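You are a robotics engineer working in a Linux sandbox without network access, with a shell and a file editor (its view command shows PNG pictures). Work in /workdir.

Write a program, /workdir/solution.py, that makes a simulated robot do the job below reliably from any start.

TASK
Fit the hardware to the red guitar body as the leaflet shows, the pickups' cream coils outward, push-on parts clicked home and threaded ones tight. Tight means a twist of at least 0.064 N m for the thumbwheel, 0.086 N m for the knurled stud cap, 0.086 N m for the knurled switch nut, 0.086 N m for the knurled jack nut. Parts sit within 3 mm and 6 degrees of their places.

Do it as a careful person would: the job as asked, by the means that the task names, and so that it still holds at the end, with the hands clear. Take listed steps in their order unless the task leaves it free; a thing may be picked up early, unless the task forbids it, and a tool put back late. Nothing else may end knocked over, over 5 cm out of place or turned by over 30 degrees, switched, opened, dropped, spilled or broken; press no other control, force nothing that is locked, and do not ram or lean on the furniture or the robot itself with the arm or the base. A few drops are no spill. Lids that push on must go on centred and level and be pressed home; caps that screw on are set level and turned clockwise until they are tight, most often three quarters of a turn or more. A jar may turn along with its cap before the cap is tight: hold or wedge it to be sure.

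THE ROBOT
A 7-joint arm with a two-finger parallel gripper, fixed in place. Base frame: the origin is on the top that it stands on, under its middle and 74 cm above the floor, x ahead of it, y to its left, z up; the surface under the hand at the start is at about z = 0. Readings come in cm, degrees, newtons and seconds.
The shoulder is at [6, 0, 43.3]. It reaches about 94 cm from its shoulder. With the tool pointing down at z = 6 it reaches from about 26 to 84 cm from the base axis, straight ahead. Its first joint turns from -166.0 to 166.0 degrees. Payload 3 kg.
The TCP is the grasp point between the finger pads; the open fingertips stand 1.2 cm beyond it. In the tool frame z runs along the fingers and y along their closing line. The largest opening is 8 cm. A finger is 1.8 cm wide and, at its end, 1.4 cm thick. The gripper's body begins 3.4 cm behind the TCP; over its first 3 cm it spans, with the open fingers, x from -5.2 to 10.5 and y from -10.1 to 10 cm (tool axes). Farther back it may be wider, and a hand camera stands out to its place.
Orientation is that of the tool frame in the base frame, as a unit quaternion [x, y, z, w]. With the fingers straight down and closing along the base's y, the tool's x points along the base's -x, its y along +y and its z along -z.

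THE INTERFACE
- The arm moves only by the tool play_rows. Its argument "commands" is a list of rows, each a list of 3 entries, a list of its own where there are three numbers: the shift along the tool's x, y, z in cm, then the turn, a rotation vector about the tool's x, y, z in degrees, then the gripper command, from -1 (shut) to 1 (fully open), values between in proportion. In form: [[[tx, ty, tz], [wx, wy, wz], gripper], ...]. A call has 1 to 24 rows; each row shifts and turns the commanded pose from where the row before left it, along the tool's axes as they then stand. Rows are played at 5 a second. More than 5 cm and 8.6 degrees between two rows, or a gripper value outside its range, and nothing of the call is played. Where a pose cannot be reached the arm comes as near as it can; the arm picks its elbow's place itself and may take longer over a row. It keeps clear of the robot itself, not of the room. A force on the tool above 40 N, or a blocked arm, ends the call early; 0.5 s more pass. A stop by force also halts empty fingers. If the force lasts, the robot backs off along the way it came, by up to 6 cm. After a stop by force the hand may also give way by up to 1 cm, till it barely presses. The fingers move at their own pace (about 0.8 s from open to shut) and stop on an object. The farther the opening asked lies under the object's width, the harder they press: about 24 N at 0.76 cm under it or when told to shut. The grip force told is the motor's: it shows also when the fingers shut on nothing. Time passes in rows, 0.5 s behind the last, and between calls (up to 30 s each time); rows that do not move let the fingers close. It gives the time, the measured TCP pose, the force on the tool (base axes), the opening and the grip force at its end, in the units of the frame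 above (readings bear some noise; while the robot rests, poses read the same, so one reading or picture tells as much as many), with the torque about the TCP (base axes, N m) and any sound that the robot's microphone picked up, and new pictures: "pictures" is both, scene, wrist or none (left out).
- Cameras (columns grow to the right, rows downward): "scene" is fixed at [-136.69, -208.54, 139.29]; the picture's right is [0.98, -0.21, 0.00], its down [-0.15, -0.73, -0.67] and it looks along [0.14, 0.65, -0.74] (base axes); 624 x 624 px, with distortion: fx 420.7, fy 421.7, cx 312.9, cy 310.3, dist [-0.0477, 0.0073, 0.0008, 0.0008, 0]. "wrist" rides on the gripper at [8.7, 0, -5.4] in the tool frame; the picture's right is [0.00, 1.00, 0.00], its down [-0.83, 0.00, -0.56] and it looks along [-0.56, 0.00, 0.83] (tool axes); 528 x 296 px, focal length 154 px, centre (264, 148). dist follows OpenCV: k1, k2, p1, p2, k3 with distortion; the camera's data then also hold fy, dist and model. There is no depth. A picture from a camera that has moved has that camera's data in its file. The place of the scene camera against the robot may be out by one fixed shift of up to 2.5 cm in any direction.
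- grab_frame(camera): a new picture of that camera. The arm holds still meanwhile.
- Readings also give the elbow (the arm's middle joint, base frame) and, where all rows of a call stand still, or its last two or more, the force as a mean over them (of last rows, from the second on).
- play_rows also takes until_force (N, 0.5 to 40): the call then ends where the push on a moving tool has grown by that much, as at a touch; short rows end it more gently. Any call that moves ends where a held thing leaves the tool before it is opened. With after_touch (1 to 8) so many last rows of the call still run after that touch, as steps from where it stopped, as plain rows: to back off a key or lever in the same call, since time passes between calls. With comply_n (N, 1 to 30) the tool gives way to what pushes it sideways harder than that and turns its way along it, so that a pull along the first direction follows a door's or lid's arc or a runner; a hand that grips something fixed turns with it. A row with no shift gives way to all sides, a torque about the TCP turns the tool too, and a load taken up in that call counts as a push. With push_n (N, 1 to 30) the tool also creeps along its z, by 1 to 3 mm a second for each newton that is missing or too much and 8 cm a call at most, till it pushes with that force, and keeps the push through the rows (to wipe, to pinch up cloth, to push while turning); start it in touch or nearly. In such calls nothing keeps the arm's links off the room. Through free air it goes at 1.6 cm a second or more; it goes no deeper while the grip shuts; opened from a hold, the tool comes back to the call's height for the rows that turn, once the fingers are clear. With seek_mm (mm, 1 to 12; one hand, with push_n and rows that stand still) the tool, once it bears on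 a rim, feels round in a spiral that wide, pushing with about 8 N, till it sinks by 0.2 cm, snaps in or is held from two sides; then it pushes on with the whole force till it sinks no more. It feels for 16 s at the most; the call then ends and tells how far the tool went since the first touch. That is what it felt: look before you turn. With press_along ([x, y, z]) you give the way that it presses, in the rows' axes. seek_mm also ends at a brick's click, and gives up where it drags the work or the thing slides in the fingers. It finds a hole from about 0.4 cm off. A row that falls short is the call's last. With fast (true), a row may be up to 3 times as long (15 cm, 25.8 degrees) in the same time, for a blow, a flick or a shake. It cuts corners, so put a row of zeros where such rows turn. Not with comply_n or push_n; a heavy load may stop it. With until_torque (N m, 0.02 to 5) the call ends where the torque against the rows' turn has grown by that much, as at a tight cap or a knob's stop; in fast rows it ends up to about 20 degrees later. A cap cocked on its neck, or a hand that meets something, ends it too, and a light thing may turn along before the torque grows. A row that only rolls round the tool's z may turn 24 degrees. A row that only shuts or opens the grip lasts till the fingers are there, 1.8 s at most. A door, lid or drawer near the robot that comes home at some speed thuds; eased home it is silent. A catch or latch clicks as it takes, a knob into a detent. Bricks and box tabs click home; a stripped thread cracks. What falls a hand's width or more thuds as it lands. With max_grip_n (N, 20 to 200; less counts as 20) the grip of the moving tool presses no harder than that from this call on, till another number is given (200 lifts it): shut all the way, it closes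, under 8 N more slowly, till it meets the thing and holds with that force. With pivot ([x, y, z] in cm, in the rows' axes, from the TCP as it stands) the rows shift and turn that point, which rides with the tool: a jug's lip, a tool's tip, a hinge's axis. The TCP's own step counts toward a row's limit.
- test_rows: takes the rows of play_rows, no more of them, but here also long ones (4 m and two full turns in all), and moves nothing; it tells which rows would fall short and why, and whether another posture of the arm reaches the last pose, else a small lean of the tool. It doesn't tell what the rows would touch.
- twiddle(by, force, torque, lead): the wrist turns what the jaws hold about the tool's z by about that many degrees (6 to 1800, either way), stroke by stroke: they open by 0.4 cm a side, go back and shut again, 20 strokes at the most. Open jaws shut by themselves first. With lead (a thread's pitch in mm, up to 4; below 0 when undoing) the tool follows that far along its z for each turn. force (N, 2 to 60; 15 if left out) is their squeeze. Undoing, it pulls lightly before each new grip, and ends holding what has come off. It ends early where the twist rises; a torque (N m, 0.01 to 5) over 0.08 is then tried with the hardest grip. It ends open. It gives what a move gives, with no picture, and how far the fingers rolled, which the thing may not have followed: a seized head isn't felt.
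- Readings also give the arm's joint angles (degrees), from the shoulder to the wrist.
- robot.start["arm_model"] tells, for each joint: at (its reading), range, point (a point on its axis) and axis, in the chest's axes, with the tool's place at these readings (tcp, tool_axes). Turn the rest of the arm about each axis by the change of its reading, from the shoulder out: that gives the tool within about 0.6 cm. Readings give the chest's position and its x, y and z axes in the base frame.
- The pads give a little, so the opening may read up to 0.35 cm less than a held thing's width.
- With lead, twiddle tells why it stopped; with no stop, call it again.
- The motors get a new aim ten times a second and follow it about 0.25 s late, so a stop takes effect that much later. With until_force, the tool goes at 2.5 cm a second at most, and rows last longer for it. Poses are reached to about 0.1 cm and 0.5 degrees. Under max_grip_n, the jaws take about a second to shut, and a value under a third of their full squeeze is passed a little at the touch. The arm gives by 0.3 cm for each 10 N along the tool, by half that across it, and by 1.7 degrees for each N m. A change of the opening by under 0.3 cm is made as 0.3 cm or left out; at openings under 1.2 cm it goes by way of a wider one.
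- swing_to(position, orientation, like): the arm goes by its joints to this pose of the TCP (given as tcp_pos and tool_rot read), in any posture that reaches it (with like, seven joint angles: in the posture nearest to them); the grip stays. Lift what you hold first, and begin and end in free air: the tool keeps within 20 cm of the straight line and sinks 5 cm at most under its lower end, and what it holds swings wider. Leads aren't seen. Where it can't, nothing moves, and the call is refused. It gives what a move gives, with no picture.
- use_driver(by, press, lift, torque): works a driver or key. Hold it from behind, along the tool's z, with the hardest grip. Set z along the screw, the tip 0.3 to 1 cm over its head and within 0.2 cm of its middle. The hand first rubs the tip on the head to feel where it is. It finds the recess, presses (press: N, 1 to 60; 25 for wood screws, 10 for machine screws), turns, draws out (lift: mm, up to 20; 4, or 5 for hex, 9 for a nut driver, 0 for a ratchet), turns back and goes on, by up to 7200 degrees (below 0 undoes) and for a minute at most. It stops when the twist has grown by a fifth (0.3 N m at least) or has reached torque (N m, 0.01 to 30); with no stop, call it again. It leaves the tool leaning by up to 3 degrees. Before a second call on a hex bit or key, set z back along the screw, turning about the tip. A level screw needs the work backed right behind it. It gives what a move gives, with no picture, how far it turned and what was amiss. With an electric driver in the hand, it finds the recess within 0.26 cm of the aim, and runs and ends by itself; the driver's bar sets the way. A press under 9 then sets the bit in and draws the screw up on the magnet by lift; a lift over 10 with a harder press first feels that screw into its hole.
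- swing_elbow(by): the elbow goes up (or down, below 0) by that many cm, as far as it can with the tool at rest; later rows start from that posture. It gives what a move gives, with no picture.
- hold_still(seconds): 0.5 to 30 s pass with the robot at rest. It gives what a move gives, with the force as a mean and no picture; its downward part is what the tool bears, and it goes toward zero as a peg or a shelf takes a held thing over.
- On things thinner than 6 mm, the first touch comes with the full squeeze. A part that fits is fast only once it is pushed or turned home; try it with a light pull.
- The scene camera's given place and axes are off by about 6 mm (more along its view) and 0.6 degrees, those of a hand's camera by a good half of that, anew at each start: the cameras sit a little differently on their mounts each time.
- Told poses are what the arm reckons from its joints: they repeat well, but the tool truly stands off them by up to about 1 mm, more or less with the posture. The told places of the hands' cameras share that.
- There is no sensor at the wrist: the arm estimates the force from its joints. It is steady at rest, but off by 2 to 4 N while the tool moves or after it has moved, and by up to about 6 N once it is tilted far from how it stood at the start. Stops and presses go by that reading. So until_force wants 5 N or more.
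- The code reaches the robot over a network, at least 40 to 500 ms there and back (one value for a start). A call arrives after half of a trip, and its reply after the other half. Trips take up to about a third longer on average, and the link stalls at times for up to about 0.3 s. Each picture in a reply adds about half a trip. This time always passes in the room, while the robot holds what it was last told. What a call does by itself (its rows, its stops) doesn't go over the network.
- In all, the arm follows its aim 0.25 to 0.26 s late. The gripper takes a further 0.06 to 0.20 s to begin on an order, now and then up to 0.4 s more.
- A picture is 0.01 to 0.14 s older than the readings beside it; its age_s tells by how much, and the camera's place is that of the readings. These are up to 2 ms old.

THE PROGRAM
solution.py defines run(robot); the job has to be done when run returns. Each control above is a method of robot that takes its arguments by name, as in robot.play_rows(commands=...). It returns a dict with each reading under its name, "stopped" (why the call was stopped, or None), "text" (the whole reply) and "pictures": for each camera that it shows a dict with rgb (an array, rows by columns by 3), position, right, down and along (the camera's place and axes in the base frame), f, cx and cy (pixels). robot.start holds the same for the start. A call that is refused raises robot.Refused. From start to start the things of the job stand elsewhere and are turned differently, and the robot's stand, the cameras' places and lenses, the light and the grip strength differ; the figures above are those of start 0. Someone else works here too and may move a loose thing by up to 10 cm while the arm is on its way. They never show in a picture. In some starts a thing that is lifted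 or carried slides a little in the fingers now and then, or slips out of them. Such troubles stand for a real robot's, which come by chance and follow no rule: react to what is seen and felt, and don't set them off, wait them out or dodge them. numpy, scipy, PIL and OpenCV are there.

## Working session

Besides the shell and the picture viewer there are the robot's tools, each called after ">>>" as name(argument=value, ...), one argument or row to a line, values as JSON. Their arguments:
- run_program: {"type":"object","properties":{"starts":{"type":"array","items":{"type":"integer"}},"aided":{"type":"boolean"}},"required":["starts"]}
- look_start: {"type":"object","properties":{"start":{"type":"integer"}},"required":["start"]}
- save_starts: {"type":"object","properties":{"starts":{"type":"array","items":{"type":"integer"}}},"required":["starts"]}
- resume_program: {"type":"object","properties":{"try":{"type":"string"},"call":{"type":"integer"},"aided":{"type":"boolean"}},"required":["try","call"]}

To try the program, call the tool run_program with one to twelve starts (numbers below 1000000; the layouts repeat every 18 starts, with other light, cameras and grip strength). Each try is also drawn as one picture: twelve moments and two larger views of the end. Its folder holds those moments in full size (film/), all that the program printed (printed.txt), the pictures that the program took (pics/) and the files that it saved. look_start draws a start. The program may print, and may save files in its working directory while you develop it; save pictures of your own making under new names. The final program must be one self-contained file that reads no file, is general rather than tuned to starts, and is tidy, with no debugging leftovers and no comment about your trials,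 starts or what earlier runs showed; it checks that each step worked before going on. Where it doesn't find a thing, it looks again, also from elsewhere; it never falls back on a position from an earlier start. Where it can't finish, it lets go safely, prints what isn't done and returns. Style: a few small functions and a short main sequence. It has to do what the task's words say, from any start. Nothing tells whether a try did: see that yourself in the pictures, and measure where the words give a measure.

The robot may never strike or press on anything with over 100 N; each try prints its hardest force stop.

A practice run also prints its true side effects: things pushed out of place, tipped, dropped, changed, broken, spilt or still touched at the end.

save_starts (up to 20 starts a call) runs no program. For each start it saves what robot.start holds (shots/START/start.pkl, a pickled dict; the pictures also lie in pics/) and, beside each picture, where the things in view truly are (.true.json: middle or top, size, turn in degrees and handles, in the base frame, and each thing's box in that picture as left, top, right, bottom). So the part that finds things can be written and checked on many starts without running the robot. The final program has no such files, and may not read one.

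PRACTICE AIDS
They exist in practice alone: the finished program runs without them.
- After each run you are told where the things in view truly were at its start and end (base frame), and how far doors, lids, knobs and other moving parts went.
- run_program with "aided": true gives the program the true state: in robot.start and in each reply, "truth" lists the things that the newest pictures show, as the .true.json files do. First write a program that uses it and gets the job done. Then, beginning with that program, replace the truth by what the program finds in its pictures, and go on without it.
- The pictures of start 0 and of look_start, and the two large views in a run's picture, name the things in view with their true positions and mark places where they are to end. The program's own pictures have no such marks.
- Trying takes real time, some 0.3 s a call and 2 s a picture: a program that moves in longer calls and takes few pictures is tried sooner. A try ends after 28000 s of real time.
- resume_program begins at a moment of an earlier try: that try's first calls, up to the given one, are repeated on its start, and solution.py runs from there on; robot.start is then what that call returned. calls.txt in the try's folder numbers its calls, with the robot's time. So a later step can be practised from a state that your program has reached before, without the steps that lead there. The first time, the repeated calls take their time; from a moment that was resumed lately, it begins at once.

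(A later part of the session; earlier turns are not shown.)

```bash
cd /workdir; cat dev/src/p5_arm.py dev/src/p6_planner.py
```

```text
# ---------------------------------------------------------------- the arm

SHOULDER = np.array([6, 0, 43.3])
UPPER_ARM, FOREARM, WRIST = at(8.25, 0, 31.6), at(-8.25, 0, 38.4), at(-8.8, 0, 20.7)
JOINT_RANGES = np.array([(-164, 164), (-99, 99), (-164, 164), (6, 174), (-164, 164), (-33, 179), (-209, 119)])


def links(joints):
    """Poses of the elbow, the wrist and the tool at these joint angles."""
    q = np.transpose(joints)
    elbow = at(*SHOULDER) @ turn(Z, q[0]) @ turn(Y, q[1]) @ turn(Z, q[2]) @ UPPER_ARM
    wrist = elbow @ turn(Y, q[3]) @ FOREARM @ turn(Z, q[4]) @ turn(Y, q[5])
    return elbow, wrist, wrist @ WRIST @ turn(Z, q[6])


def from_axis(points):
    """Distance from the axis of the robot's column."""
    return norm(points[..., :2] - SHOULDER[:2], axis=-1)


@np.errstate(invalid="ignore")
def postures(tool):
    """Joint angles that put the tool at this pose, and how much each posture strains the arm."""
    q7, wrist_side, shoulder_side = lattice(np.arange(-204., 116, 2), (1, -1), (1, -1)).reshape(-1, 3).T
    wrist = tool @ turn(Z, -q7) @ inv(WRIST)
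    shoulder = inv(wrist)[:, :3] @ (*SHOULDER, 1)
    upper, fore = UPPER_ARM[:3, 3], FOREARM[:3, 3]
    bend = np.arccos(((shoulder ** 2).sum(1) - upper @ upper - fore @ fore) / (2 * norm(upper) * norm(fore)))
    q4 = np.degrees(bend) + heading(upper[[2, 0]]) - heading(fore[[2, 0]])
    back = -turn(Y, -q4)[:, :3, :3] @ upper - fore
    q5 = wrap(90 + wrist_side * (np.degrees(np.arcsin(-shoulder[:, 1] / back[:, 0])) - 90))
    q6 = wrap(heading((back[:, 2], back[:, 0] * np.cos(np.radians(q5)))) - heading(shoulder.T[[2, 0]]) - 73) + 73
    axes = (wrist @ turn(Y, -q6) @ turn(Z, -q5) @ turn(Y, -q4)).T * shoulder_side
    q2 = shoulder_side * np.degrees(np.arccos(axes[2, 2] * shoulder_side))
    joints = np.c_[heading(axes[2]), q2, heading((-axes[0, 2], axes[1, 2])), q4, q5, q6, q7]
    play = np.minimum(joints - JOINT_RANGES[:, 0], JOINT_RANGES[:, 1] - joints)
    room = from_axis(wrist[:, :3, 3])
    good = (play.min(1) > 2) & (room > 12.5) & (q2 > -30) & (np.abs(joints[:, 2]) < 100)
    joints, play, room = joints[good], play[good], room[good]
    return joints, ((15 / (play + 1)).sum(1) + np.abs(joints) @ (0, 0, .008, 0, .003, 0, 0) + .3 * np.maximum(18 - room, 0)
                    + .05 * np.maximum(55 - links(joints)[0][:, 2, 3], 0))


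def nearest_posture(tool, like):
    """The posture for this pose that the arm would come to from `like` on a short straight move, if there is one."""
    joints, strain = postures(tool)
    change = np.abs(joints - like)
    cost = np.where(change.max(1) < 60, norm(change, axis=1) / 10 + strain, np.inf)
    return joints[cost.argmin()] if cost.min(initial=np.inf) < np.inf else None


class Arm:
    """The robot's controls, in terms of poses. `load` is the part in the fingers, with its pose in the tool frame."""

    def __init__(self, robot):
        self.robot, self.load, self.aim = robot, None, 8.0
        self.call("hold_still", seconds=.5)

    def call(self, control, **arguments):
        try:
            reply = getattr(self.robot, control)(**arguments)
        except self.robot.Refused as refusal:
            raise Trouble(f"the robot refused a move ({refusal})")
        self.pose = motion([*reply["tcp_pos"], *Rotation.from_quat(reply["tool_rot"]).as_rotvec(degrees=True)])
        self.joints, self.opening = np.array(reply["joint angles"]), reply["width"]
        self.stopped, self.text = reply["stopped"], reply["text"]
        if self.load and (self.opening < .4 or "left the tool" in self.text):
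            name, self.load = self.load.kind.name, None
            raise Trouble(f"the {name} slipped out of the fingers")

    def rows(self, poses):
        return [[step[:3, 3].tolist(), rotation_vector(step).tolist(), self.aim / 4 - 1]
                for step in inv(poses[:-1]) @ poses[1:]]

    def feel(self, goal, force=6, step=.15):
        """Move straight to a pose, but stop at a touch; tell whether there was one."""
        step = max(step, norm(goal[:3, 3] - self.pose[:3, 3]) / 23)
        self.call("play_rows", commands=self.rows(between(self.pose, goal, step)), until_force=force)
        return bool(self.stopped)

    def move(self, goal, step=4.0):
        """Move straight to a pose through free air."""
        rows = self.rows(between(self.pose, goal, step))
        for first in range(0, len(rows), 24):
            self.call("play_rows", commands=rows[first:first + 24])
            if self.stopped:
                raise Trouble(f"the arm was stopped ({self.stopped})")
        if norm(goal[:3, 3] - self.pose[:3, 3]) > 1:
            raise Trouble("the arm fell short of its aim")

    def rise(self, height):
        self.move(at(z=height) @ self.pose, 1.5)

    def swing(self, joints):
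        """Go to a posture by the joints, in legs short enough to keep to the planned sweep."""
        for leg in np.linspace(self.joints, joints, 2 + int(np.abs(joints - self.joints)[:6].max() / 70))[1:]:
            tool = links(leg)[2]
            self.call("swing_to", position=tool[:3, 3].tolist(), like=leg.tolist(),
                      orientation=Rotation.from_matrix(tool[:3, :3]).as_quat().tolist())
            if self.stopped:
                raise Trouble(f"the arm was stopped ({self.stopped})")

    def stand(self, **options):
        self.call("play_rows", commands=self.rows(np.array([self.pose] * 4)), **options)

    def open(self, width):
        self.load = None
        if width != self.aim:
            self.aim = min(width, 8.0)
            self.stand()

    def press(self, force, **options):
        """Push straight down; tell whether a click was heard."""
        self.stand(push_n=force, press_along=(-self.pose[2, :3]).tolist(), **options)
        return "snap" in self.text or "click" in self.text


# ---------------------------------------------------------------- planning

Way = namedtuple("Way", "cost contact hover joints opening")  # the hand comes from `hover` straight to `contact`
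FINGER = ((1.2, .9, 1.35), (.6, .9, 1.35), (0, .95, 1.35), (-.5, 1, 1.75), (-1.5, 1.1, 2.35), (-2.4, 1.1, 2.75))
PALM = np.vstack([points.reshape(-1, 3) for points in (
    lattice((-1.8, 0, 1.8), np.linspace(-10.1, 10.1, 21), (-3.4,)),
    lattice((-2.1, 2.1), np.linspace(-10.1, 10.1, 11), (-4.5, -6.5, -9)),
    lattice((-5.3, -3.7), (-2, 0, 2), (-4.4, -7, -10)),
    lattice((4, 6, 8, 9.7), (-2, 0, 2), (-4.7,)),
    lattice((10.9,), (-2, 0, 2), (-6.5, -8.2, -10)),
    turn(Z, np.arange(0, 360, 30))[:, None, :3, :3] @ np.array([(4.5, 0, z) for z in (-11, -15, -20, -25)])[..., None])])
HOVER = 7.3  # a part whose foot is this high clears everything on the body


def fingers(opening):
    """Points on the fingers, in the tool frame."""
    return np.array([(half * x, side * (opening / 2 + thick * y), z) for z, half, thick in FINGER for side in (-1, 1)
                     for x in (-1, -.5, 0, .5, 1) for y in (0, .33, .67, 1)])


def gap(scene, poses, points, but=None, steep=1.0):
    """The least distance from anything in the room that these points of the tool have at these poses."""
    cloud = np.vstack([apply(pose, points) for pose in poses])
    far = cloud[from_axis(cloud) > 55, :2]
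    walls = -beside(scene.table, far).max() if scene.table and len(far) else 4
    return min(distance(scene.obstacles(but), cloud, steep).min(), cloud[:, 2].min() * steep, walls)


def way_to(scene, contact, width, but=None, rise=3.0, sweep=0, slanted=False, plays=(1.1, .7, .4)):
    """The way for the hand to come to a pose with its fingers around `width`, and to roll back by `sweep` there."""
    if contact[2, 2] > -.6 or gap(scene, [contact], PALM, but, 3) < .15:
        return None
    joints, strain = postures(contact)
    strain[joints[:, 6] - sweep < JOINT_RANGES[6, 0] + 5] = np.inf
    if strain.min(initial=np.inf) == np.inf:
        return None
    for lift in ((0, 0, rise), contact[:3, 2] * rise / contact[2, 2])[:1 + slanted]:
        hover = at(*lift) @ contact
        poses = [*between(contact, hover, 1), *contact @ turn(Z, -np.arange(0, sweep + 1, 10))]
        room = gap(scene, poses, PALM, but, 3)
        if room < .15 or nearest_posture(hover, joints[strain.argmin()]) is None:
            continue
        for play in plays:
            slack = gap(scene, poses, fingers(width + play), but, 6)
            if slack > (.1 if play < 1 else .17) and width + play <= 8:
                cost = strain.min() + .25 / min(slack, .6) + .7 / min(room, 2) + (1.5 if play == .4 else 0)
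                return Way(cost, contact, hover, joints[strain.argmin()], width + play)
    return None


def best(ways):
    return min(filter(None, ways), key=lambda way: way.cost, default=None)


def spins(period):
    return turn(Z, np.arange(0, 360, period))


def way_to_take(scene, thing, grip, period):
    """The way to close the fingers on a part with this grip, at any of the turns that leave the part the same."""
    ways = []
    for contact in thing.pose @ spins(period) @ grip.pose @ at(y=grip.aside):
        way = way_to(scene, contact, grip.width + 2 * abs(grip.aside), thing, slanted=thing.pose[2, 3] != PEG_TOP)
        if way and (not grip.aside or gap(scene, [contact], fingers(grip.width + abs(grip.aside)), thing, 6) > .05):
            ways.append(way)
    return best(ways)


def way_to_place(scene, kind, seat, grip):
    """The way to bring a part to its seat, or as near over it as the hand can come."""
    for drop in np.arange(0, kind.drop + .01, .1):
        foot = at(z=kind.rest + drop) @ scene.body.pose @ seat
        way = best(way_to(scene, foot @ spin @ kind.upend @ grip.pose, grip.width, rise=HOVER - foot[2, 3])
                   for spin in spins(15 if kind is TIP else kind.period))
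        if way:
            return way._replace(cost=way.cost + 4 * drop)
    return None


def way_to_put_down(scene, thing, grip, next_grip):
    """The way to a free place on the table near a thing, where `next_grip` can take it up again."""
    xy = lattice(np.arange(-20., 80, 3), np.arange(-70., 70, 3)).reshape(-1, 2)
    room = np.min([beside(other, xy) - other.kind.height / 3 for other in scene.obstacles(thing)]
                  + [-beside(scene.table, xy) - 5], axis=0)
    merit = np.minimum(room - thing.kind.radius, 6) * 8 - norm(xy - thing.pose[:2, 3], axis=1) - np.abs(from_axis(xy) - 42)
    lowest = apply(grip.pose, fingers(grip.width))[:, 2].min()
    for place in xy[np.argsort(-merit)[:12]]:
        ways = []
        for pose in at(*place) @ spins(30):
            down = way_to(scene, at(z=max(0, .05 - lowest)) @ pose @ grip.pose, grip.width, thing)
            up = way_to(scene, at(z=.6) @ pose @ next_grip.pose, next_grip.width, thing)
            ways += [down._replace(cost=down.cost + up.cost)] if down and up else []
        if ways:
            return best(ways)
    return None


Plan = namedtuple("Plan", "cost thing grip take place final")  # one that isn't final only moves the part to a better place


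def plan_step(scene, things, seat):
    """Choose one of the parts, and a grip on it that serves both where it lies and at its seat."""
    kind, plan, placing = things[0].kind, Plan(np.inf, *[None] * 5), []
    for grip in sorted(kind.grips, key=lambda grip: grip.cost):
        place = grip.cost + 4.5 < plan.cost and way_to_place(scene, kind, seat, grip)
        for thing in things if place else ():
            placing.append((grip.cost + place.cost, grip))
            take = way_to_take(scene, thing, grip, kind.period)
            if take and grip.cost + take.cost + place.cost < plan.cost:
                plan = Plan(grip.cost + take.cost + place.cost, thing, grip, take, place, True)
    if not placing:
        raise Trouble(f"the hand has no room at the seat of the {kind.name}")
    return plan if plan.final else plan_detour(scene, things, min(placing, key=lambda entry: entry[0])[1])


def plan_detour(scene, things, next_grip):
    """Plan to move one of the parts to a place where `next_grip` can take it."""
    plan = Plan(np.inf, *[None] * 5)
    for grip, thing in product(rough_grips(things[0].kind), things):
        take = grip.cost + 3 < plan.cost and way_to_take(scene, thing, grip, 360)
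        if take and grip.cost + take.cost < plan.cost:
            plan = Plan(grip.cost + take.cost, thing, grip, take, None, False)
    place = plan.take and way_to_put_down(scene, plan.thing, plan.grip, next_grip)
    if not place:
        raise Trouble(f"the {things[0].kind.name} is out of reach")
    return plan._replace(place=place)


def place_for_body(scene):
    """A small turn and shift of the body that gives the hand room over the controls; None if it has room."""
    stand, rim = Thing(STAND, at()), raised(BODY.blocks[0].rim()[::2], 1)
    others = scene.boards + scene.loose + [stand] + ([Thing(LEAFLET_FOOT, scene.leaflet.pose @ at(y=7))] if scene.leaflet else [])
    hands = [apply(CONTROLS @ at(x, 0, 1.4) @ spin @ pointing_down(), PALM) for x in (-6, 6) for spin in spins(180)]

    def room(body):
        return max(distance([stand], apply(body, hand), 9).min() for hand in hands)

    def merit(move):
        pose = scene.body.pose @ at(move[0], move[1], 0, move[2])
        free = min(distance(others, apply(each, rim), 1).min() for each in between(scene.body.pose, pose, 9)[1:])
        return min(room(pose), 1) * 3 + min(free - 1, 0) * 20 - norm(move / (1, 1, 8)) / 4

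    if room(scene.body.pose) > .3:
        return None
    moves = lattice(np.arange(-3, 3.1, 1), np.arange(-3.5, 3.6, .5), np.arange(-26, 27, 2)).reshape(-1, 3)
    x, y, yaw = max((move for move in moves if norm(move[:2]) < 3.8 and room(scene.body.pose @ at(*move[:2], 0, move[2])) > .3),
                    key=merit, default=(0, 0, 0))
    return scene.body.pose @ at(x, y, 0, yaw)


def exits(scene, pose, height, points):
    """Short ways from a pose up to this height and away from what stands near, as lists of poses."""
    outward = unit(np.r_[pose[:2, 3] - SHOULDER[:2], 0])
    up = at(z=max(height - apply(pose, points)[:, 2].min(), 0))
    allowed = min(gap(scene, [pose], points, steep=3) - .1, .5)
    for pull in np.unique(np.clip(34 - from_axis(pose[:3, 3]), -np.array([0, 5, 10, 25]), (0, 5, 10, 25))):
        out = at(*outward * pull)
        for corner in (up @ pose, out @ pose):
            way = [pose, corner, up @ out @ pose]
            if gap(scene, way[-1:], points) > 1.2 and gap(scene, [*between(*way[:2], 1), *between(*way[1:], 1)], points, steep=3) > allowed:
                yield abs(pull), way
                break


def route(scene, start, joints, goal, goal_joints, points):
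    """Poses to pass before a swing, the posture that the swing ends in, and poses to pass after it."""
    for height in (0, 8.5, 11, 15, 22, 30):
        pairs = product(exits(scene, start, height, points), exits(scene, goal, height, points))
        for (_, leave), (_, arrive) in sorted(pairs, key=lambda pair: pair[0][0] + pair[1][0]):
            first, last = nearest_posture(leave[-1], joints), nearest_posture(arrive[-1], goal_joints)
            if first is not None and last is not None:
                _, wrists, tools = links(np.linspace(first, last, 3 + int(np.abs(last - first).max() / 4)))
                if gap(scene, tools, points) > 1.2 and from_axis(wrists[:, :3, 3]).min() > 12.3:
                    return leave[1:], last, arrive[1::-1]
    raise Trouble("the arm has no clear way")
```

```bash
cd /workdir; cat dev/S.py dev/util.py dev/t3.py dev/t4.py dev/t7.py; cat solution.py | head -150
```

```text
from util import *
import time
for f in sorted(glob.glob('/workdir/dev/src/p[0-9]*.py')): exec(compile(open(f).read(),f,'exec'))
TRUTH=json.load(open('/workdir/dev/truth.json'))
NAMES={'thumbwheel':WHEEL,'tailpiece':TAILPIECE,'knurled stud cap':CAP,'saddle bridge':BRIDGE,'pickup':PICKUP,'pickup ring':RING,'switch disc':DISC,'knurled switch nut':SWITCH_NUT,'switch tip':TIP,'jack plate':JACK_PLATE,'knurled jack nut':JACK_NUT,'control plate':CONTROL_PLATE,'tone knob':CREAM_KNOB,'volume knob':BLACK_KNOB,'guitar body':BODY,'parts board':BOARD,'leaflet':LEAFLET}
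def tpose(t):
    k=NAMES[t['name']]
    if k is TIP: return at(*t['centre'][:2],round(t['centre'][2]-.5,1),t['yaw']+90)
    if k is LEAFLET: return at(*t['centre'][:2],0,t['yaw'])@at(0,-9.65)
    return at(*t['centre'][:2],t['foot_top_z'][0],t['yaw'])
def mkview(l):
    T=np.eye(4);T[:3,:3]=l['R'];T[:3,3]=l['tcp'];return View(l['pic'],T,l.get('width',8))
def err(k,a,b):
    d=inv(b)@a;return np.r_[a[:2,3]-b[:2,3],0 if k.period==15 else wrap(heading(d[:2,0]),k.period)]
BYNAME={k.name:k for k in NAMES.values()}
def scene(s):
    d=pickle.load(open('/workdir/dev/scenes.pkl','rb'))[s];sc=Scene()
    sc.table=Thing(Kind('table',[Block(*d['table'][0])]),d['table'][1]);sc.body=Thing(BODY,d['body']);sc.leaflet=Thing(LEAFLET,d['leaflet'])
    sc.boards=[Thing(BOARD,p) for p in d['boards']];sc.loose=[Thing(BYNAME[n],p) for n,p in d['loose']];return sc
import os; os.environ["OPENBLAS_NUM_THREADS"]="1"
import pickle,numpy as np,cv2,glob,json
from scipy.spatial.transform import Rotation as Rot
from scipy.optimize import least_squares
np.set_printoptions(precision=2, suppress=True, linewidth=200)
def survey(s): return pickle.load(open(glob.glob(f'/workdir/runs/00[67]_start{s}/log.pkl')[0],'rb'))
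def load(run): return pickle.load(open(glob.glob(f'/workdir/runs/{run}*/log.pkl')[0],'rb'))
class Cam:
    def __init__(s,pic,e=np.zeros(6)):
        A=np.c_[pic['right'],pic['down'],pic['along']]
        U,_,V=np.linalg.svd(A);A=U@V
        s.c=pic['position']+A@e[:3]; s.A=A@Rot.from_rotvec(np.radians(e[3:6])).as_matrix()
        s.f=pic['f']*(1+(e[6] if len(e)>6 else 0)); s.o=np.array([pic['cx'],pic['cy']])-.5; s.rgb=pic['rgb']
    def px(s,P):
        Q=(np.asarray(P)-s.c)@s.A
        return Q[...,:2]/Q[...,2:]*s.f+s.o
    def ray(s,uv):
        uv=np.asarray(uv,float)
        d=np.concatenate([(uv-s.o)/s.f,np.ones(uv.shape[:-1]+(1,))],-1)@s.A.T
        return d/np.linalg.norm(d,axis=-1,keepdims=True)
    def at(s,uv,z):
        d=s.ray(uv); return s.c+d*((z-s.c[2])/d[...,2:])
    def ortho(s,c,yaw,hx,hy,z,res):
        u,v=np.meshgrid(np.arange(-hx,hx,res),-np.arange(-hy,hy,res))
        cs,sn=np.cos(np.radians(yaw)),np.sin(np.radians(yaw))
        P=np.stack([c[0]+cs*u-sn*v,c[1]+sn*u+cs*v,0*u+z],-1)
        m=s.px(P).astype('f4'); m[(P-s.c)@s.A[:,2]<.1]=-10
        return cv2.remap(s.rgb,m[...,0],m[...,1],cv2.INTER_CUBIC)
def tri(cams,uvs):
    M=np.zeros((3,3));b=np.zeros(3)
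    for c,uv in zip(cams,uvs):
        d=c.ray(uv);Q=np.eye(3)-np.outer(d,d);M+=Q;b+=Q@c.c
    return np.linalg.solve(M,b)
def save(name,im): cv2.imwrite('/workdir/pics/'+name+'.png',np.ascontiguousarray(im[:,:,::-1]))
def grid(ims,n):
    ims=list(ims)
    while len(ims)%n: ims.append(np.zeros_like(ims[0]))
    return np.vstack([np.hstack(ims[i:i+n]) for i in range(0,len(ims),n)])
def siftcal(L,nf=6):
    sift=cv2.SIFT_create(contrastThreshold=.02)
    F=[]
    for l in L:
        g=cv2.cvtColor(l['pic']['rgb'],cv2.COLOR_RGB2GRAY);m=np.full(g.shape,255,'u1');m[185:,70:460]=0;m[255:]=0
        k,d=sift.detectAndCompute(g,m);F.append((np.array([x.pt for x in k])-.25,d))
    M=[]
    for i in range(len(L)):
        for j in range(i):
            if F[i][1] is None or F[j][1] is None or len(F[j][1])<2: continue
            mm=[(a.queryIdx,a.trainIdx) for a,b in cv2.BFMatcher().knnMatch(F[i][1],F[j][1],2) if a.distance<.75*b.distance]
            if len(mm)>2 and np.linalg.norm(L[i]['pic']['position']-L[j]['pic']['position'])>3:
                mm=np.array(mm);M.append((i,j,F[i][0][mm[:,0]],F[j][0][mm[:,1]]))
    def res(e):
        C=[Cam(l['pic'],e) for l in L];out=[]
        for i,j,a,b in M:
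            r1,r2=C[i].ray(a),C[j].ray(b);t=C[j].c-C[i].c
            n1=np.cross(t,r1);n2=np.cross(t,r2)
            out.append((n1*r2).sum(1)/np.sqrt((n1**2).sum(1)+(n2**2).sum(1))*154)
        return np.concatenate(out)
    e=np.zeros(nf)
    for sc in (2,2,1,1,.5,.5,.3,.3,.3,.3):
        f=res(e);J=np.stack([(res(e+1e-4*d)-f)/1e-4 for d in np.eye(nf)],1);w=1/(1+(f/sc)**2)**2
        e=e-np.linalg.solve(J.T@(J*w[:,None])+.5*np.eye(nf),J.T@(w*f)+.5*e)
    g=abs(f)<1
    return e,g.sum(),f[g].std()
# scenes from old surveys -> scenes.pkl (poses only)
from S import *
out={}
for s in range(18):
    V=[mkview(l) for l in survey(s)[1:]];g=table_colour(V);sc=Scene();t0=time.time()
    for v in V: v.classify(g);sc.shade(v)
    tr={k:[tpose(t) for t in TRUTH[str(s)] if NAMES[t['name']] is k] for k in NAMES.values()}
    sc.find_furniture(V)
    m=sc.find_parts(V,[k for k,_ in STEPS])
    print(s,'table',sc.table.pose[:2,3],np.array(sc.table.kind.blocks[0][2:4]),round(heading(sc.table.pose[:2,0])),'leaf',[(inv(t)@sc.leaflet.pose)[:2,3].round(1).tolist()+[round(err(LEAFLET,sc.leaflet.pose,t)[2])] for t in tr[LEAFLET]],'boards',[min([err(BOARD,b.pose,t) for t in tr[BOARD]],key=norm).round(1).tolist() for b in sc.boards])
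    print('   ',round(time.time()-t0,1),[k.name for k in m],[(t.kind.name,t.pose[:2,3].round()) for t in sc.loose if tr[t.kind] and min(norm(t.pose[:2,3]-T[:2,3]) for T in tr[t.kind])>.8],flush=True)
    loose=[]
    for k in dict.fromkeys(k for k,_ in STEPS):
        n=sum(kk is k for kk,_ in STEPS)
        loose+=[(k.name,p) for p in (tr[k] if len(tr[k])==n else [t.pose for t in sc.loose if t.kind is k])]
    out[s]=dict(table=(tuple(sc.table.kind.blocks[0]),sc.table.pose),body=sc.body.pose,leaflet=sc.leaflet.pose,boards=[b.pose for b in sc.boards],loose=loose)
pickle.dump(out,open('scenes.pkl','wb'))
from S import *
import sys
def ang(T): return (round(wrap(heading(-T[:2,0]))),round(np.degrees(np.arccos(-T[2,2]))))
for s in map(int,sys.argv[1:]):
    sc=scene(s);t0=time.time();out=[];q=np.array([0,20,0,130,0,30,0.]);pose=links(q)[2]
    def go(way,load=None):
        global q,pose
        pts=np.vstack([PALM,fingers(way.opening)]+([] if load is None else [load]))
        try:
            a,l,b=route(sc,pose,q,way.hover,way.joints,pts)
            if a[-1][2,3]>20: out.append(f'   high route {a[-1][:3,3]} {b[0][:3,3]}')
        except Trouble as e: out.append(f'   NO ROUTE {pose[:3,3]} {way.hover[:3,3]}')
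        q,pose=nearest_posture(way.hover,way.joints),way.hover
    b=place_for_body(sc)
    if b is not None: out.append(f'move body {(inv(sc.body.pose)@b)[:2,3]} {err(BODY,b,sc.body.pose)[2]:.0f}');sc.body.pose=b
    for kind,seat in STEPS:
        for it in range(3):
            try: p=plan_step(sc,[t for t in sc.loose if t.kind is kind],seat)
            except Trouble as e: out.append(f'FAIL {e}');break
            if p.cost>10 or not p.final or kind is CONTROL_PLATE: out.append(f'{kind.name} cost {p.cost:.1f} final {p.final} at {p.thing.pose[:2,3]} grip {p.grip.pose[:3,3]} aside {p.grip.aside:.1f} take {ang(p.take.contact)} {p.take.cost:.1f} play {p.take.opening-p.grip.width:.1f} place {p.place.contact[:3,3]} {ang(p.place.contact)} {p.place.cost:.1f} play {p.place.opening-p.grip.width:.1f}')
            go(p.take);sc.loose.remove(p.thing)
            if p.thing.pose[2,3]>1.5: sc.pegs.append(p.thing)
            go(p.place,apply(inv(p.grip.pose),kind.points))
            if p.final: break
            sc.loose.append(Thing(kind,p.place.contact@inv(p.grip.pose)))
        if kind.turns:
            z={WHEEL:5.6,CAP:7.25}.get(kind,5.65)
            w=best(way_to(sc,sc.body.pose@at(*seat[:2,3],z)@sp@pointing_down(),2*kind.radius,sweep=125,plays=(.85,)) for sp in spins(15))
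            if not w or w.cost>5: out.append(f'twiddle {kind.name} {w and round(w.cost,1)}')
        sc.steps_done.append((kind,seat))
    print('==',s,round(time.time()-t0),'s');print('\n'.join('  '+o for o in out),flush=True)
from S import *
for s in range(18):
    sc=scene(s);t0=time.time();b=place_for_body(sc)
    if b is None: continue
    rim=apply(b,raised(BODY.blocks[0].rim(),1))
    print(s,(inv(sc.body.pose)@b)[:2,3],round(err(BODY,b,sc.body.pose)[2]),round(time.time()-t0,1),'leaf',apply(inv(sc.leaflet.pose),rim)[:,1].max().round(1),'ped',norm(rim[:,:2],axis=1).min().round(1)-11,sorted((round(float(beside(t,rim[:,:2]).min()),1),t.kind.name) for t in sc.loose+sc.boards)[:2])
    sc.body.pose=b;sc.loose=[];sc.steps_done=STEPS[:15]
    W=[(g.cost+w.cost,g.pose[0,3],w.contact[2,3]) for g in CONTROL_PLATE.grips[::2] for w in [way_to_place(sc,CONTROL_PLATE,CONTROLS,g)] if w];print('    ',np.array(sorted(W)[:2]).tolist(), [from_axis(apply(b,(*xy,0))).round(1) for xy in SHAFTS])
import numpy as np, cv2, pickle, time
from scipy.spatial.transform import Rotation as Rot
np.set_printoptions(precision=2, suppress=True, linewidth=200)

_log = open('dbg.txt', 'w')
def dbg(*a): print(*a, file=_log, flush=True)
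SHOULDER = np.array([6.0, 0.0, 43.3])
LIMITS = np.array([[-164, 164], [-99, 99], [-164, 164], [6, 174], [-164, 164], [-33, 179], [-209, 119]], float)
UPPER, FORE, KNEE, WRIST, HAND = 31.6, 38.4, 8.25, 8.8, 20.7
CAM = np.array([8.7, 0, -5.4])

def rz(a):
    c, s = np.cos(np.radians(a)), np.sin(np.radians(a))
    return np.array([[c, -s, 0], [s, c, 0], [0, 0, 1]])
def ry(a):
    c, s = np.cos(np.radians(a)), np.sin(np.radians(a))
    return np.array([[c, 0, s], [0, 1, 0], [-s, 0, c]])
def rx(a):
    c, s = np.cos(np.radians(a)), np.sin(np.radians(a))
    return np.array([[1, 0, 0], [0, c, -s], [0, s, c]])
def wrap(a, period=360.0):
    return (a + period / 2) % period - period / 2
def down(yaw=0.0, pitch=0.0):
    return rz(yaw) @ ry(180 - pitch)

def forward(q):
    R3 = rz(q[0]) @ ry(q[1]) @ rz(q[2])
    elbow = SHOULDER + R3 @ [KNEE, 0, UPPER]
    R4 = R3 @ ry(q[3])
    wrist = elbow + R4 @ [-KNEE, 0, FORE]
    R6 = R4 @ rz(q[4]) @ ry(q[5])
    return wrist + R6 @ [-WRIST, 0, HAND], R6 @ rz(q[6]), elbow, wrist

def inverse(p, R, q7):
    R6 = R @ rz(-q7)
    d = SHOULDER - (p - R6 @ [-WRIST, 0, HAND])
    L, a, b = np.linalg.norm(d), np.hypot(UPPER, KNEE), np.hypot(FORE, KNEE)
    c = (a * a + b * b - L * L) / (2 * a * b)
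    if abs(c) >= 1: return []
    q4 = 180 - np.degrees(np.arccos(c)) + np.degrees(np.arctan2(KNEE, UPPER) + np.arctan2(KNEE, FORE))
    d4 = -ry(-q4) @ [KNEE, 0, UPPER] - [-KNEE, 0, FORE]
    d6 = R6.T @ d
    if abs(d6[1]) >= abs(d4[0]): return []
    out = []
    s5 = np.degrees(np.arcsin(-d6[1] / d4[0]))
    for q5 in (s5, wrap(180 - s5)):
        d5 = rz(-q5) @ d4
        q6 = wrap(np.degrees(np.arctan2(d5[0], d5[2]) - np.arctan2(d6[0], d6[2])) - 73) + 73
        R3 = R6 @ ry(-q6) @ rz(-q5) @ ry(-q4)
        q1 = np.degrees(np.arctan2(R3[1, 2], R3[0, 2])); q2 = np.degrees(np.arccos(np.clip(R3[2, 2], -1, 1)))
        q3 = np.degrees(np.arctan2(R3[2, 1], -R3[2, 0]))
        for sh in ((q1, q2, q3), (wrap(q1 + 180), -q2, wrap(q3 + 180))):
            q = np.array([*sh, q4, q5, q6, q7])
            if margin(q) > 0: out.append(q)
    return out
def margin(q):
    return min((q - LIMITS[:, 0]).min(), (LIMITS[:, 1] - q).min())
def postures(p, R, step=4):
    return [q for q7 in np.arange(-204, 116, step) for q in inverse(np.array(p, float), R, q7)]
def cost(q):
    m = np.minimum(q - LIMITS[:, 0], LIMITS[:, 1] - q)
    _, _, e, w = forward(q)
    return (100 / (m + 1)).sum() + abs(q[2]) * 0.05 + abs(q[4]) * 0.02 + max(0, 20 - np.hypot(w[0] - 6, w[1])) * 2 + max(0, 55 - e[2]) * 0.3

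class Arm:
    def __init__(s, robot):
        s.r = robot; s.last = robot.start; s.g = 1.0; s.n = 0; s.log = []
    @property
    def p(s): return np.array(s.last['tcp_pos'], float)
    @property
    def q(s): return np.array(s.last['joint angles'], float)
    @property
    def R(s): return Rot.from_quat(s.last['tool_rot']).as_matrix()
    def play(s, rows, **kw):
        s.last = s.r.play_rows(commands=rows, **kw); return s.last
    def move(s, p, R=None, step=4.5, **kw):
        p = np.array(p, float); p0, R0 = s.p, s.R
        if R is None: R = R0
        w = Rot.from_matrix(R0.T @ R).as_rotvec()
        n = int(max(1, np.ceil(np.linalg.norm(p - p0) / step), np.ceil(np.degrees(np.linalg.norm(w)) / 8)))
        rows = []
        for i in range(n):
            Ri = R0 @ Rot.from_rotvec(w * i / n).as_matrix()
            rows.append([(Ri.T @ (p - p0) / n).tolist(), np.degrees(w / n).tolist(), s.g])
        for i in range(0, n, 24):
            s.play(rows[i:i + 24], **kw)
            if s.last['stopped']: dbg('stopped', s.last['stopped']); break
        return s.last
    def swing(s, p, R, near=0.02):
        qs = postures(p, R)
        if not qs: dbg('no posture', p); return False
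        q = min(qs, key=lambda q: cost(q) + near * np.abs(q - s.q).sum())
        t0 = s.last['clock']
        try:
            s.last = s.r.swing_to(position=list(map(float, p)), orientation=Rot.from_matrix(R).as_quat().tolist(), like=q.tolist())
        except s.r.Refused as e:
            dbg('refused', np.array(p), q, e); return False
        dbg('swing', np.array(p), q, '->', s.q, s.p, round(s.last['clock'] - t0, 1), s.last['stopped'])
        return True
    def shot(s, tag=''):
        r = s.r.grab_frame(camera='wrist')
        pic = r['pictures']['wrist']
        s.log.append(dict(pic=pic, tag=tag, tcp=s.p, R=s.R, q=s.q, truth=r.get('truth'), width=s.last['width']))
        return pic
    def save(s):
        pickle.dump(s.log, open('log.pkl', 'wb'))

import json
BODY = (39.18, -5.556, -133.05); TOP = 4.2
def B(x, y, z=0): return rz(BODY[2]) @ [x, y, 0] + [BODY[0], BODY[1], TOP + z]
def az(p): return np.degrees(np.arctan2(p[1], p[0] - 6))
SKIP = ('clock', 'tcp_pos', 'tool_rot', 'force', 'moment', 'width', 'grasp_force', 'joint', 'elbow', 'chest', 'truth', 'mean', 'stopped in')
class Arm2(Arm):
    def __init__(s, robot):
        super().__init__(robot)
        if 'tcp_pos' not in s.last: s.last = robot.hold_still(seconds=.5)
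        s.cp, s.cR = s.p, s.R
    def say(s, tag=''):
        l = s.last
        ex = [x for x in l['text'].split('\n') if not x.startswith(SKIP)]
        dbg(f"{tag:8s} t{l['clock']}", s.p, 'cmd', s.cp, 'F', l['force'], 'w', l['width'], 'gf', l['grasp_force'], (l['stopped'] or '')[:70], ' / '.join(ex)[:300])
    def sync(s): s.cp, s.cR = s.p, s.R
    def move(s, p, R=None, step=4.5, **kw):
        p = np.array(p, float); p0, R0 = s.cp, s.cR
        if R is None: R = R0
        w = Rot.from_matrix(R0.T @ R).as_rotvec()
        n = int(max(1, np.ceil(np.linalg.norm(p - p0) / step), np.ceil(np.degrees(np.linalg.norm(w)) / 8)))
        rows = [[((R0 @ Rot.from_rotvec(w * i / n).as_matrix()).T @ (p - p0) / n).tolist(), np.degrees(w / n).tolist(), s.g] for i in range(n)]
        s.cp, s.cR = p, R
        for i in range(0, n, 24):
            s.play(rows[i:i + 24], **kw)
            if s.last['stopped']:
                if 'measured one' in s.last['stopped']: s.sync()
                else: d = (p - p0) / max(1e-9, np.linalg.norm(p - p0)); s.cp = p0 + d * ((s.p - p0) @ d)
                break
        return s.last['stopped']
    def by(s, dz, **kw): return s.move(s.cp + [0, 0, dz], **kw)
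    def hop(s, p, R, z=14):
        if s.p[2] < z - 1 and np.hypot(s.p[0]-6,s.p[1])>24: s.move([*s.cp[:2], z])
        elif s.p[2] < 9: s.move([*s.cp[:2], 10])
        assert s.swing([p[0], p[1], max(z, p[2])], R)
        s.cp, s.cR = np.array([p[0], p[1], max(z, p[2])]), R
        s.move(p, R); s.say('hop')
    def grip(s, w, **kw):
        s.g = float(np.clip(w / 4 - 1, -1, 1)); s.play([[[0, 0, 0], [0, 0, 0], s.g]] * 2, **kw); s.say(f'grip{w}')
    def touch(s, dz, f=6):
        r = s.by(dz, step=.15, until_force=f); s.say('touch'); return r
    def push(s, n, rows=5, **kw):
        s.play([[[0, 0, 0], [0, 0, 0], s.g]] * rows, push_n=n, **kw); s.say(f'push{n}'); s.sync()
    def tw(s, **k):
```

```bash
cd /workdir; ls runs; ls runs/025_start16; cat dev/base1.py dev/base2.py; cat dev/show.sh
```

```text
002_start1
003_start3
004_start3
005_start3
006_start0
006_start1
006_start2
006_start3
006_start4
006_start5
006_start6
006_start7
006_start8
007_start10
007_start11
007_start12
007_start13
007_start14
007_start15
007_start16
007_start17
007_start9
008_start14
009_start14
010_start14
011_start14
012_start14
013_start14
014_start14
015_start14
017_start14
018_start14
019_start14
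020_start14
021_start14
022_start14
023_start14
024_start16
025_start16
calls.txt
dbg.txt
film
film.png
log.pkl
pics
printed.txt
solution.py
import numpy as np, cv2, pickle, time
from scipy.spatial.transform import Rotation as Rot
np.set_printoptions(precision=2, suppress=True, linewidth=200)

_log = open('dbg.txt', 'w')
def dbg(*a): print(*a, file=_log, flush=True)
SHOULDER = np.array([6.0, 0.0, 43.3])
LIMITS = np.array([[-164, 164], [-99, 99], [-164, 164], [6, 174], [-164, 164], [-33, 179], [-209, 119]], float)
UPPER, FORE, KNEE, WRIST, HAND = 31.6, 38.4, 8.25, 8.8, 20.7
CAM = np.array([8.7, 0, -5.4])

def rz(a):
    c, s = np.cos(np.radians(a)), np.sin(np.radians(a))
    return np.array([[c, -s, 0], [s, c, 0], [0, 0, 1]])
def ry(a):
    c, s = np.cos(np.radians(a)), np.sin(np.radians(a))
    return np.array([[c, 0, s], [0, 1, 0], [-s, 0, c]])
def rx(a):
    c, s = np.cos(np.radians(a)), np.sin(np.radians(a))
    return np.array([[1, 0, 0], [0, c, -s], [0, s, c]])
def wrap(a, period=360.0):
    return (a + period / 2) % period - period / 2
def down(yaw=0.0, pitch=0.0):
    return rz(yaw) @ ry(180 - pitch)

def forward(q):
    R3 = rz(q[0]) @ ry(q[1]) @ rz(q[2])
    elbow = SHOULDER + R3 @ [KNEE, 0, UPPER]
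    R4 = R3 @ ry(q[3])
    wrist = elbow + R4 @ [-KNEE, 0, FORE]
    R6 = R4 @ rz(q[4]) @ ry(q[5])
    return wrist + R6 @ [-WRIST, 0, HAND], R6 @ rz(q[6]), elbow, wrist

def inverse(p, R, q7):
    R6 = R @ rz(-q7)
    d = SHOULDER - (p - R6 @ [-WRIST, 0, HAND])
    L, a, b = np.linalg.norm(d), np.hypot(UPPER, KNEE), np.hypot(FORE, KNEE)
    c = (a * a + b * b - L * L) / (2 * a * b)
    if abs(c) >= 1: return []
    q4 = 180 - np.degrees(np.arccos(c)) + np.degrees(np.arctan2(KNEE, UPPER) + np.arctan2(KNEE, FORE))
    d4 = -ry(-q4) @ [KNEE, 0, UPPER] - [-KNEE, 0, FORE]
    d6 = R6.T @ d
    if abs(d6[1]) >= abs(d4[0]): return []
    out = []
    s5 = np.degrees(np.arcsin(-d6[1] / d4[0]))
    for q5 in (s5, wrap(180 - s5)):
        d5 = rz(-q5) @ d4
        q6 = wrap(np.degrees(np.arctan2(d5[0], d5[2]) - np.arctan2(d6[0], d6[2])) - 73) + 73
        R3 = R6 @ ry(-q6) @ rz(-q5) @ ry(-q4)
        q1 = np.degrees(np.arctan2(R3[1, 2], R3[0, 2])); q2 = np.degrees(np.arccos(np.clip(R3[2, 2], -1, 1)))
        q3 = np.degrees(np.arctan2(R3[2, 1], -R3[2, 0]))
        for sh in ((q1, q2, q3), (wrap(q1 + 180), -q2, wrap(q3 + 180))):
            q = np.array([*sh, q4, q5, q6, q7])
            if margin(q) > 0: out.append(q)
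    return out
def margin(q):
    return min((q - LIMITS[:, 0]).min(), (LIMITS[:, 1] - q).min())
def postures(p, R, step=4):
    return [q for q7 in np.arange(-204, 116, step) for q in inverse(np.array(p, float), R, q7)]
def cost(q):
    m = np.minimum(q - LIMITS[:, 0], LIMITS[:, 1] - q)
    _, _, e, w = forward(q)
    return (100 / (m + 1)).sum() + abs(q[2]) * 0.05 + abs(q[4]) * 0.02 + max(0, 20 - np.hypot(w[0] - 6, w[1])) * 2 + max(0, 55 - e[2]) * 0.3

class Arm:
    def __init__(s, robot):
        s.r = robot; s.last = robot.start; s.g = 1.0; s.n = 0; s.log = []
    @property
    def p(s): return np.array(s.last['tcp_pos'], float)
    @property
    def q(s): return np.array(s.last['joint angles'], float)
    @property
    def R(s): return Rot.from_quat(s.last['tool_rot']).as_matrix()
    def play(s, rows, **kw):
        s.last = s.r.play_rows(commands=rows, **kw); return s.last
    def move(s, p, R=None, step=4.5, **kw):
        p = np.array(p, float); p0, R0 = s.p, s.R
        if R is None: R = R0
        w = Rot.from_matrix(R0.T @ R).as_rotvec()
        n = int(max(1, np.ceil(np.linalg.norm(p - p0) / step), np.ceil(np.degrees(np.linalg.norm(w)) / 8)))
        rows = []
        for i in range(n):
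            Ri = R0 @ Rot.from_rotvec(w * i / n).as_matrix()
            rows.append([(Ri.T @ (p - p0) / n).tolist(), np.degrees(w / n).tolist(), s.g])
        for i in range(0, n, 24):
            s.play(rows[i:i + 24], **kw)
            if s.last['stopped']: dbg('stopped', s.last['stopped']); break
        return s.last
    def swing(s, p, R, near=0.02):
        qs = postures(p, R)
        if not qs: dbg('no posture', p); return False
        q = min(qs, key=lambda q: cost(q) + near * np.abs(q - s.q).sum())
        t0 = s.last['clock']
        try:
            s.last = s.r.swing_to(position=list(map(float, p)), orientation=Rot.from_matrix(R).as_quat().tolist(), like=q.tolist())
        except s.r.Refused as e:
            dbg('refused', np.array(p), q, e); return False
        dbg('swing', np.array(p), q, '->', s.q, s.p, round(s.last['clock'] - t0, 1), s.last['stopped'])
        return True
    def shot(s, tag=''):
        r = s.r.grab_frame(camera='wrist')
        pic = r['pictures']['wrist']
        s.log.append(dict(pic=pic, tag=tag, tcp=s.p, R=s.R, q=s.q, truth=r.get('truth'), width=s.last['width']))
        return pic
    def save(s):
        pickle.dump(s.log, open('log.pkl', 'wb'))

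import json
BODY = (39.18, -5.556, -133.05); TOP = 4.2
def B(x, y, z=0): return rz(BODY[2]) @ [x, y, 0] + [BODY[0], BODY[1], TOP + z]
def az(p): return np.degrees(np.arctan2(p[1], p[0] - 6))
SKIP = ('clock', 'tcp_pos', 'tool_rot', 'force', 'moment', 'width', 'grasp_force', 'joint', 'elbow', 'chest', 'truth', 'mean', 'stopped in')
class Arm2(Arm):
    def __init__(s, robot):
        super().__init__(robot)
        if 'tcp_pos' not in s.last: s.last = robot.hold_still(seconds=.5)
        s.cp, s.cR = s.p, s.R
    def say(s, tag=''):
        l = s.last
        ex = [x for x in l['text'].split('\n') if not x.startswith(SKIP)]
        dbg(f"{tag:8s} t{l['clock']}", s.p, 'cmd', s.cp, 'F', l['force'], 'w', l['width'], 'gf', l['grasp_force'], (l['stopped'] or '')[:70], ' / '.join(ex)[:300])
    def sync(s): s.cp, s.cR = s.p, s.R
    def move(s, p, R=None, step=4.5, **kw):
        p = np.array(p, float); p0, R0 = s.cp, s.cR
        if R is None: R = R0
        w = Rot.from_matrix(R0.T @ R).as_rotvec()
        n = int(max(1, np.ceil(np.linalg.norm(p - p0) / step), np.ceil(np.degrees(np.linalg.norm(w)) / 8)))
        rows = [[((R0 @ Rot.from_rotvec(w * i / n).as_matrix()).T @ (p - p0) / n).tolist(), np.degrees(w / n).tolist(), s.g] for i in range(n)]
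        s.cp, s.cR = p, R
        for i in range(0, n, 24):
            s.play(rows[i:i + 24], **kw)
            if s.last['stopped']:
                if 'measured one' in s.last['stopped']: s.sync()
                else: d = (p - p0) / max(1e-9, np.linalg.norm(p - p0)); s.cp = p0 + d * ((s.p - p0) @ d)
                break
        return s.last['stopped']
    def by(s, dz, **kw): return s.move(s.cp + [0, 0, dz], **kw)
    def hop(s, p, R, z=14):
        if s.p[2] < z - 1 and np.hypot(s.p[0]-6,s.p[1])>24: s.move([*s.cp[:2], z])
        elif s.p[2] < 9: s.move([*s.cp[:2], 10])
        assert s.swing([p[0], p[1], max(z, p[2])], R)
        s.cp, s.cR = np.array([p[0], p[1], max(z, p[2])]), R
        s.move(p, R); s.say('hop')
    def grip(s, w, **kw):
        s.g = float(np.clip(w / 4 - 1, -1, 1)); s.play([[[0, 0, 0], [0, 0, 0], s.g]] * 2, **kw); s.say(f'grip{w}')
    def touch(s, dz, f=6):
        r = s.by(dz, step=.15, until_force=f); s.say('touch'); return r
    def push(s, n, rows=5, **kw):
        s.play([[[0, 0, 0], [0, 0, 0], s.g]] * rows, push_n=n, **kw); s.say(f'push{n}'); s.sync()
    def tw(s, **k):
        s.last = s.r.twiddle(**k); s.sync(); s.g = s.last['width'] / 4 - 1; s.say('twiddle')
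    def look(s, name):
        s.shot(name); T = [t for t in s.log[-1]['truth'] if t['name'] == name]
        if not T: dbg('   not in view', name); return
        t = min(T, key=lambda t: np.linalg.norm(np.array(t['centre']) - s.p))
        dbg('   ', name, t['centre'], t['yaw'], t['tilt'], t['foot_top_z'], 'body', rz(-BODY[2]) @ (t['centre'] - B(0, 0)), round(wrap(t['yaw'] - BODY[2])))
        return t
    def pick(s, name, p, yaw, w, R=None):
        R = down(yaw) if R is None else R
        s.g = w / 4 - 1; s.hop(np.array(p) + [0, 0, 3], R); s.move(p, step=1, until_force=10); s.say('at'); s.grip(0); s.by(3); s.say('lifted'); s.look(name)
    def put(s, name, p, yaw, depth):
        s.hop(np.array(p), down(yaw)); s.look(name); s.touch(-depth); s.look(name)
import re
def probe(a, R, p0, d, n=22):
    w = Rot.from_matrix(a.cR.T @ R).as_rotvec()
    rows = [[(a.cR.T @ (np.array(p0) - a.cp)).tolist(), np.degrees(w).tolist(), a.g]] + [[(R.T @ d).tolist(), [0, 0, 0], a.g]] * n
    return a.r.test_rows(commands=rows)
def limit(a, R, p0, d, n=22):
    t = probe(a, R, p0, np.array(d), n)['text']
    m = re.search(r'\(row (\d+): ([^;]*); short by ([\d.]+) cm and ([\d.]+)', t)
    if not m: return None, t[:20]
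    k = int(m[1]); d = np.array(d)
    return np.array(p0) + d * (k - 1) - d / np.linalg.norm(d) * float(m[3]), ('' if 'body' in m[2] and k > 1 and float(m[4]) < .3 else f'!{k} {m[2][:25]} {m[4]}')
#!/bin/bash
# show.sh RUN : dbg + crops
cd /workdir; d=$(ls -d runs/$1* | head -1); grep -v '^swing\|^hop\|^lifted' $d/dbg.txt | sed 's/stopped in row/row/; s/the force on the tool changed by as much as was.*/F/; s/ cmd \[[^]]*\]//'; cd dev; python -c "
from util import *
L=load('$1')
save('a',grid([cv2.resize(l['pic']['rgb'][100:270,144:384],None,fx=1.6,fy=1.6,interpolation=cv2.INTER_CUBIC) for l in L[-16:]],4))"
```

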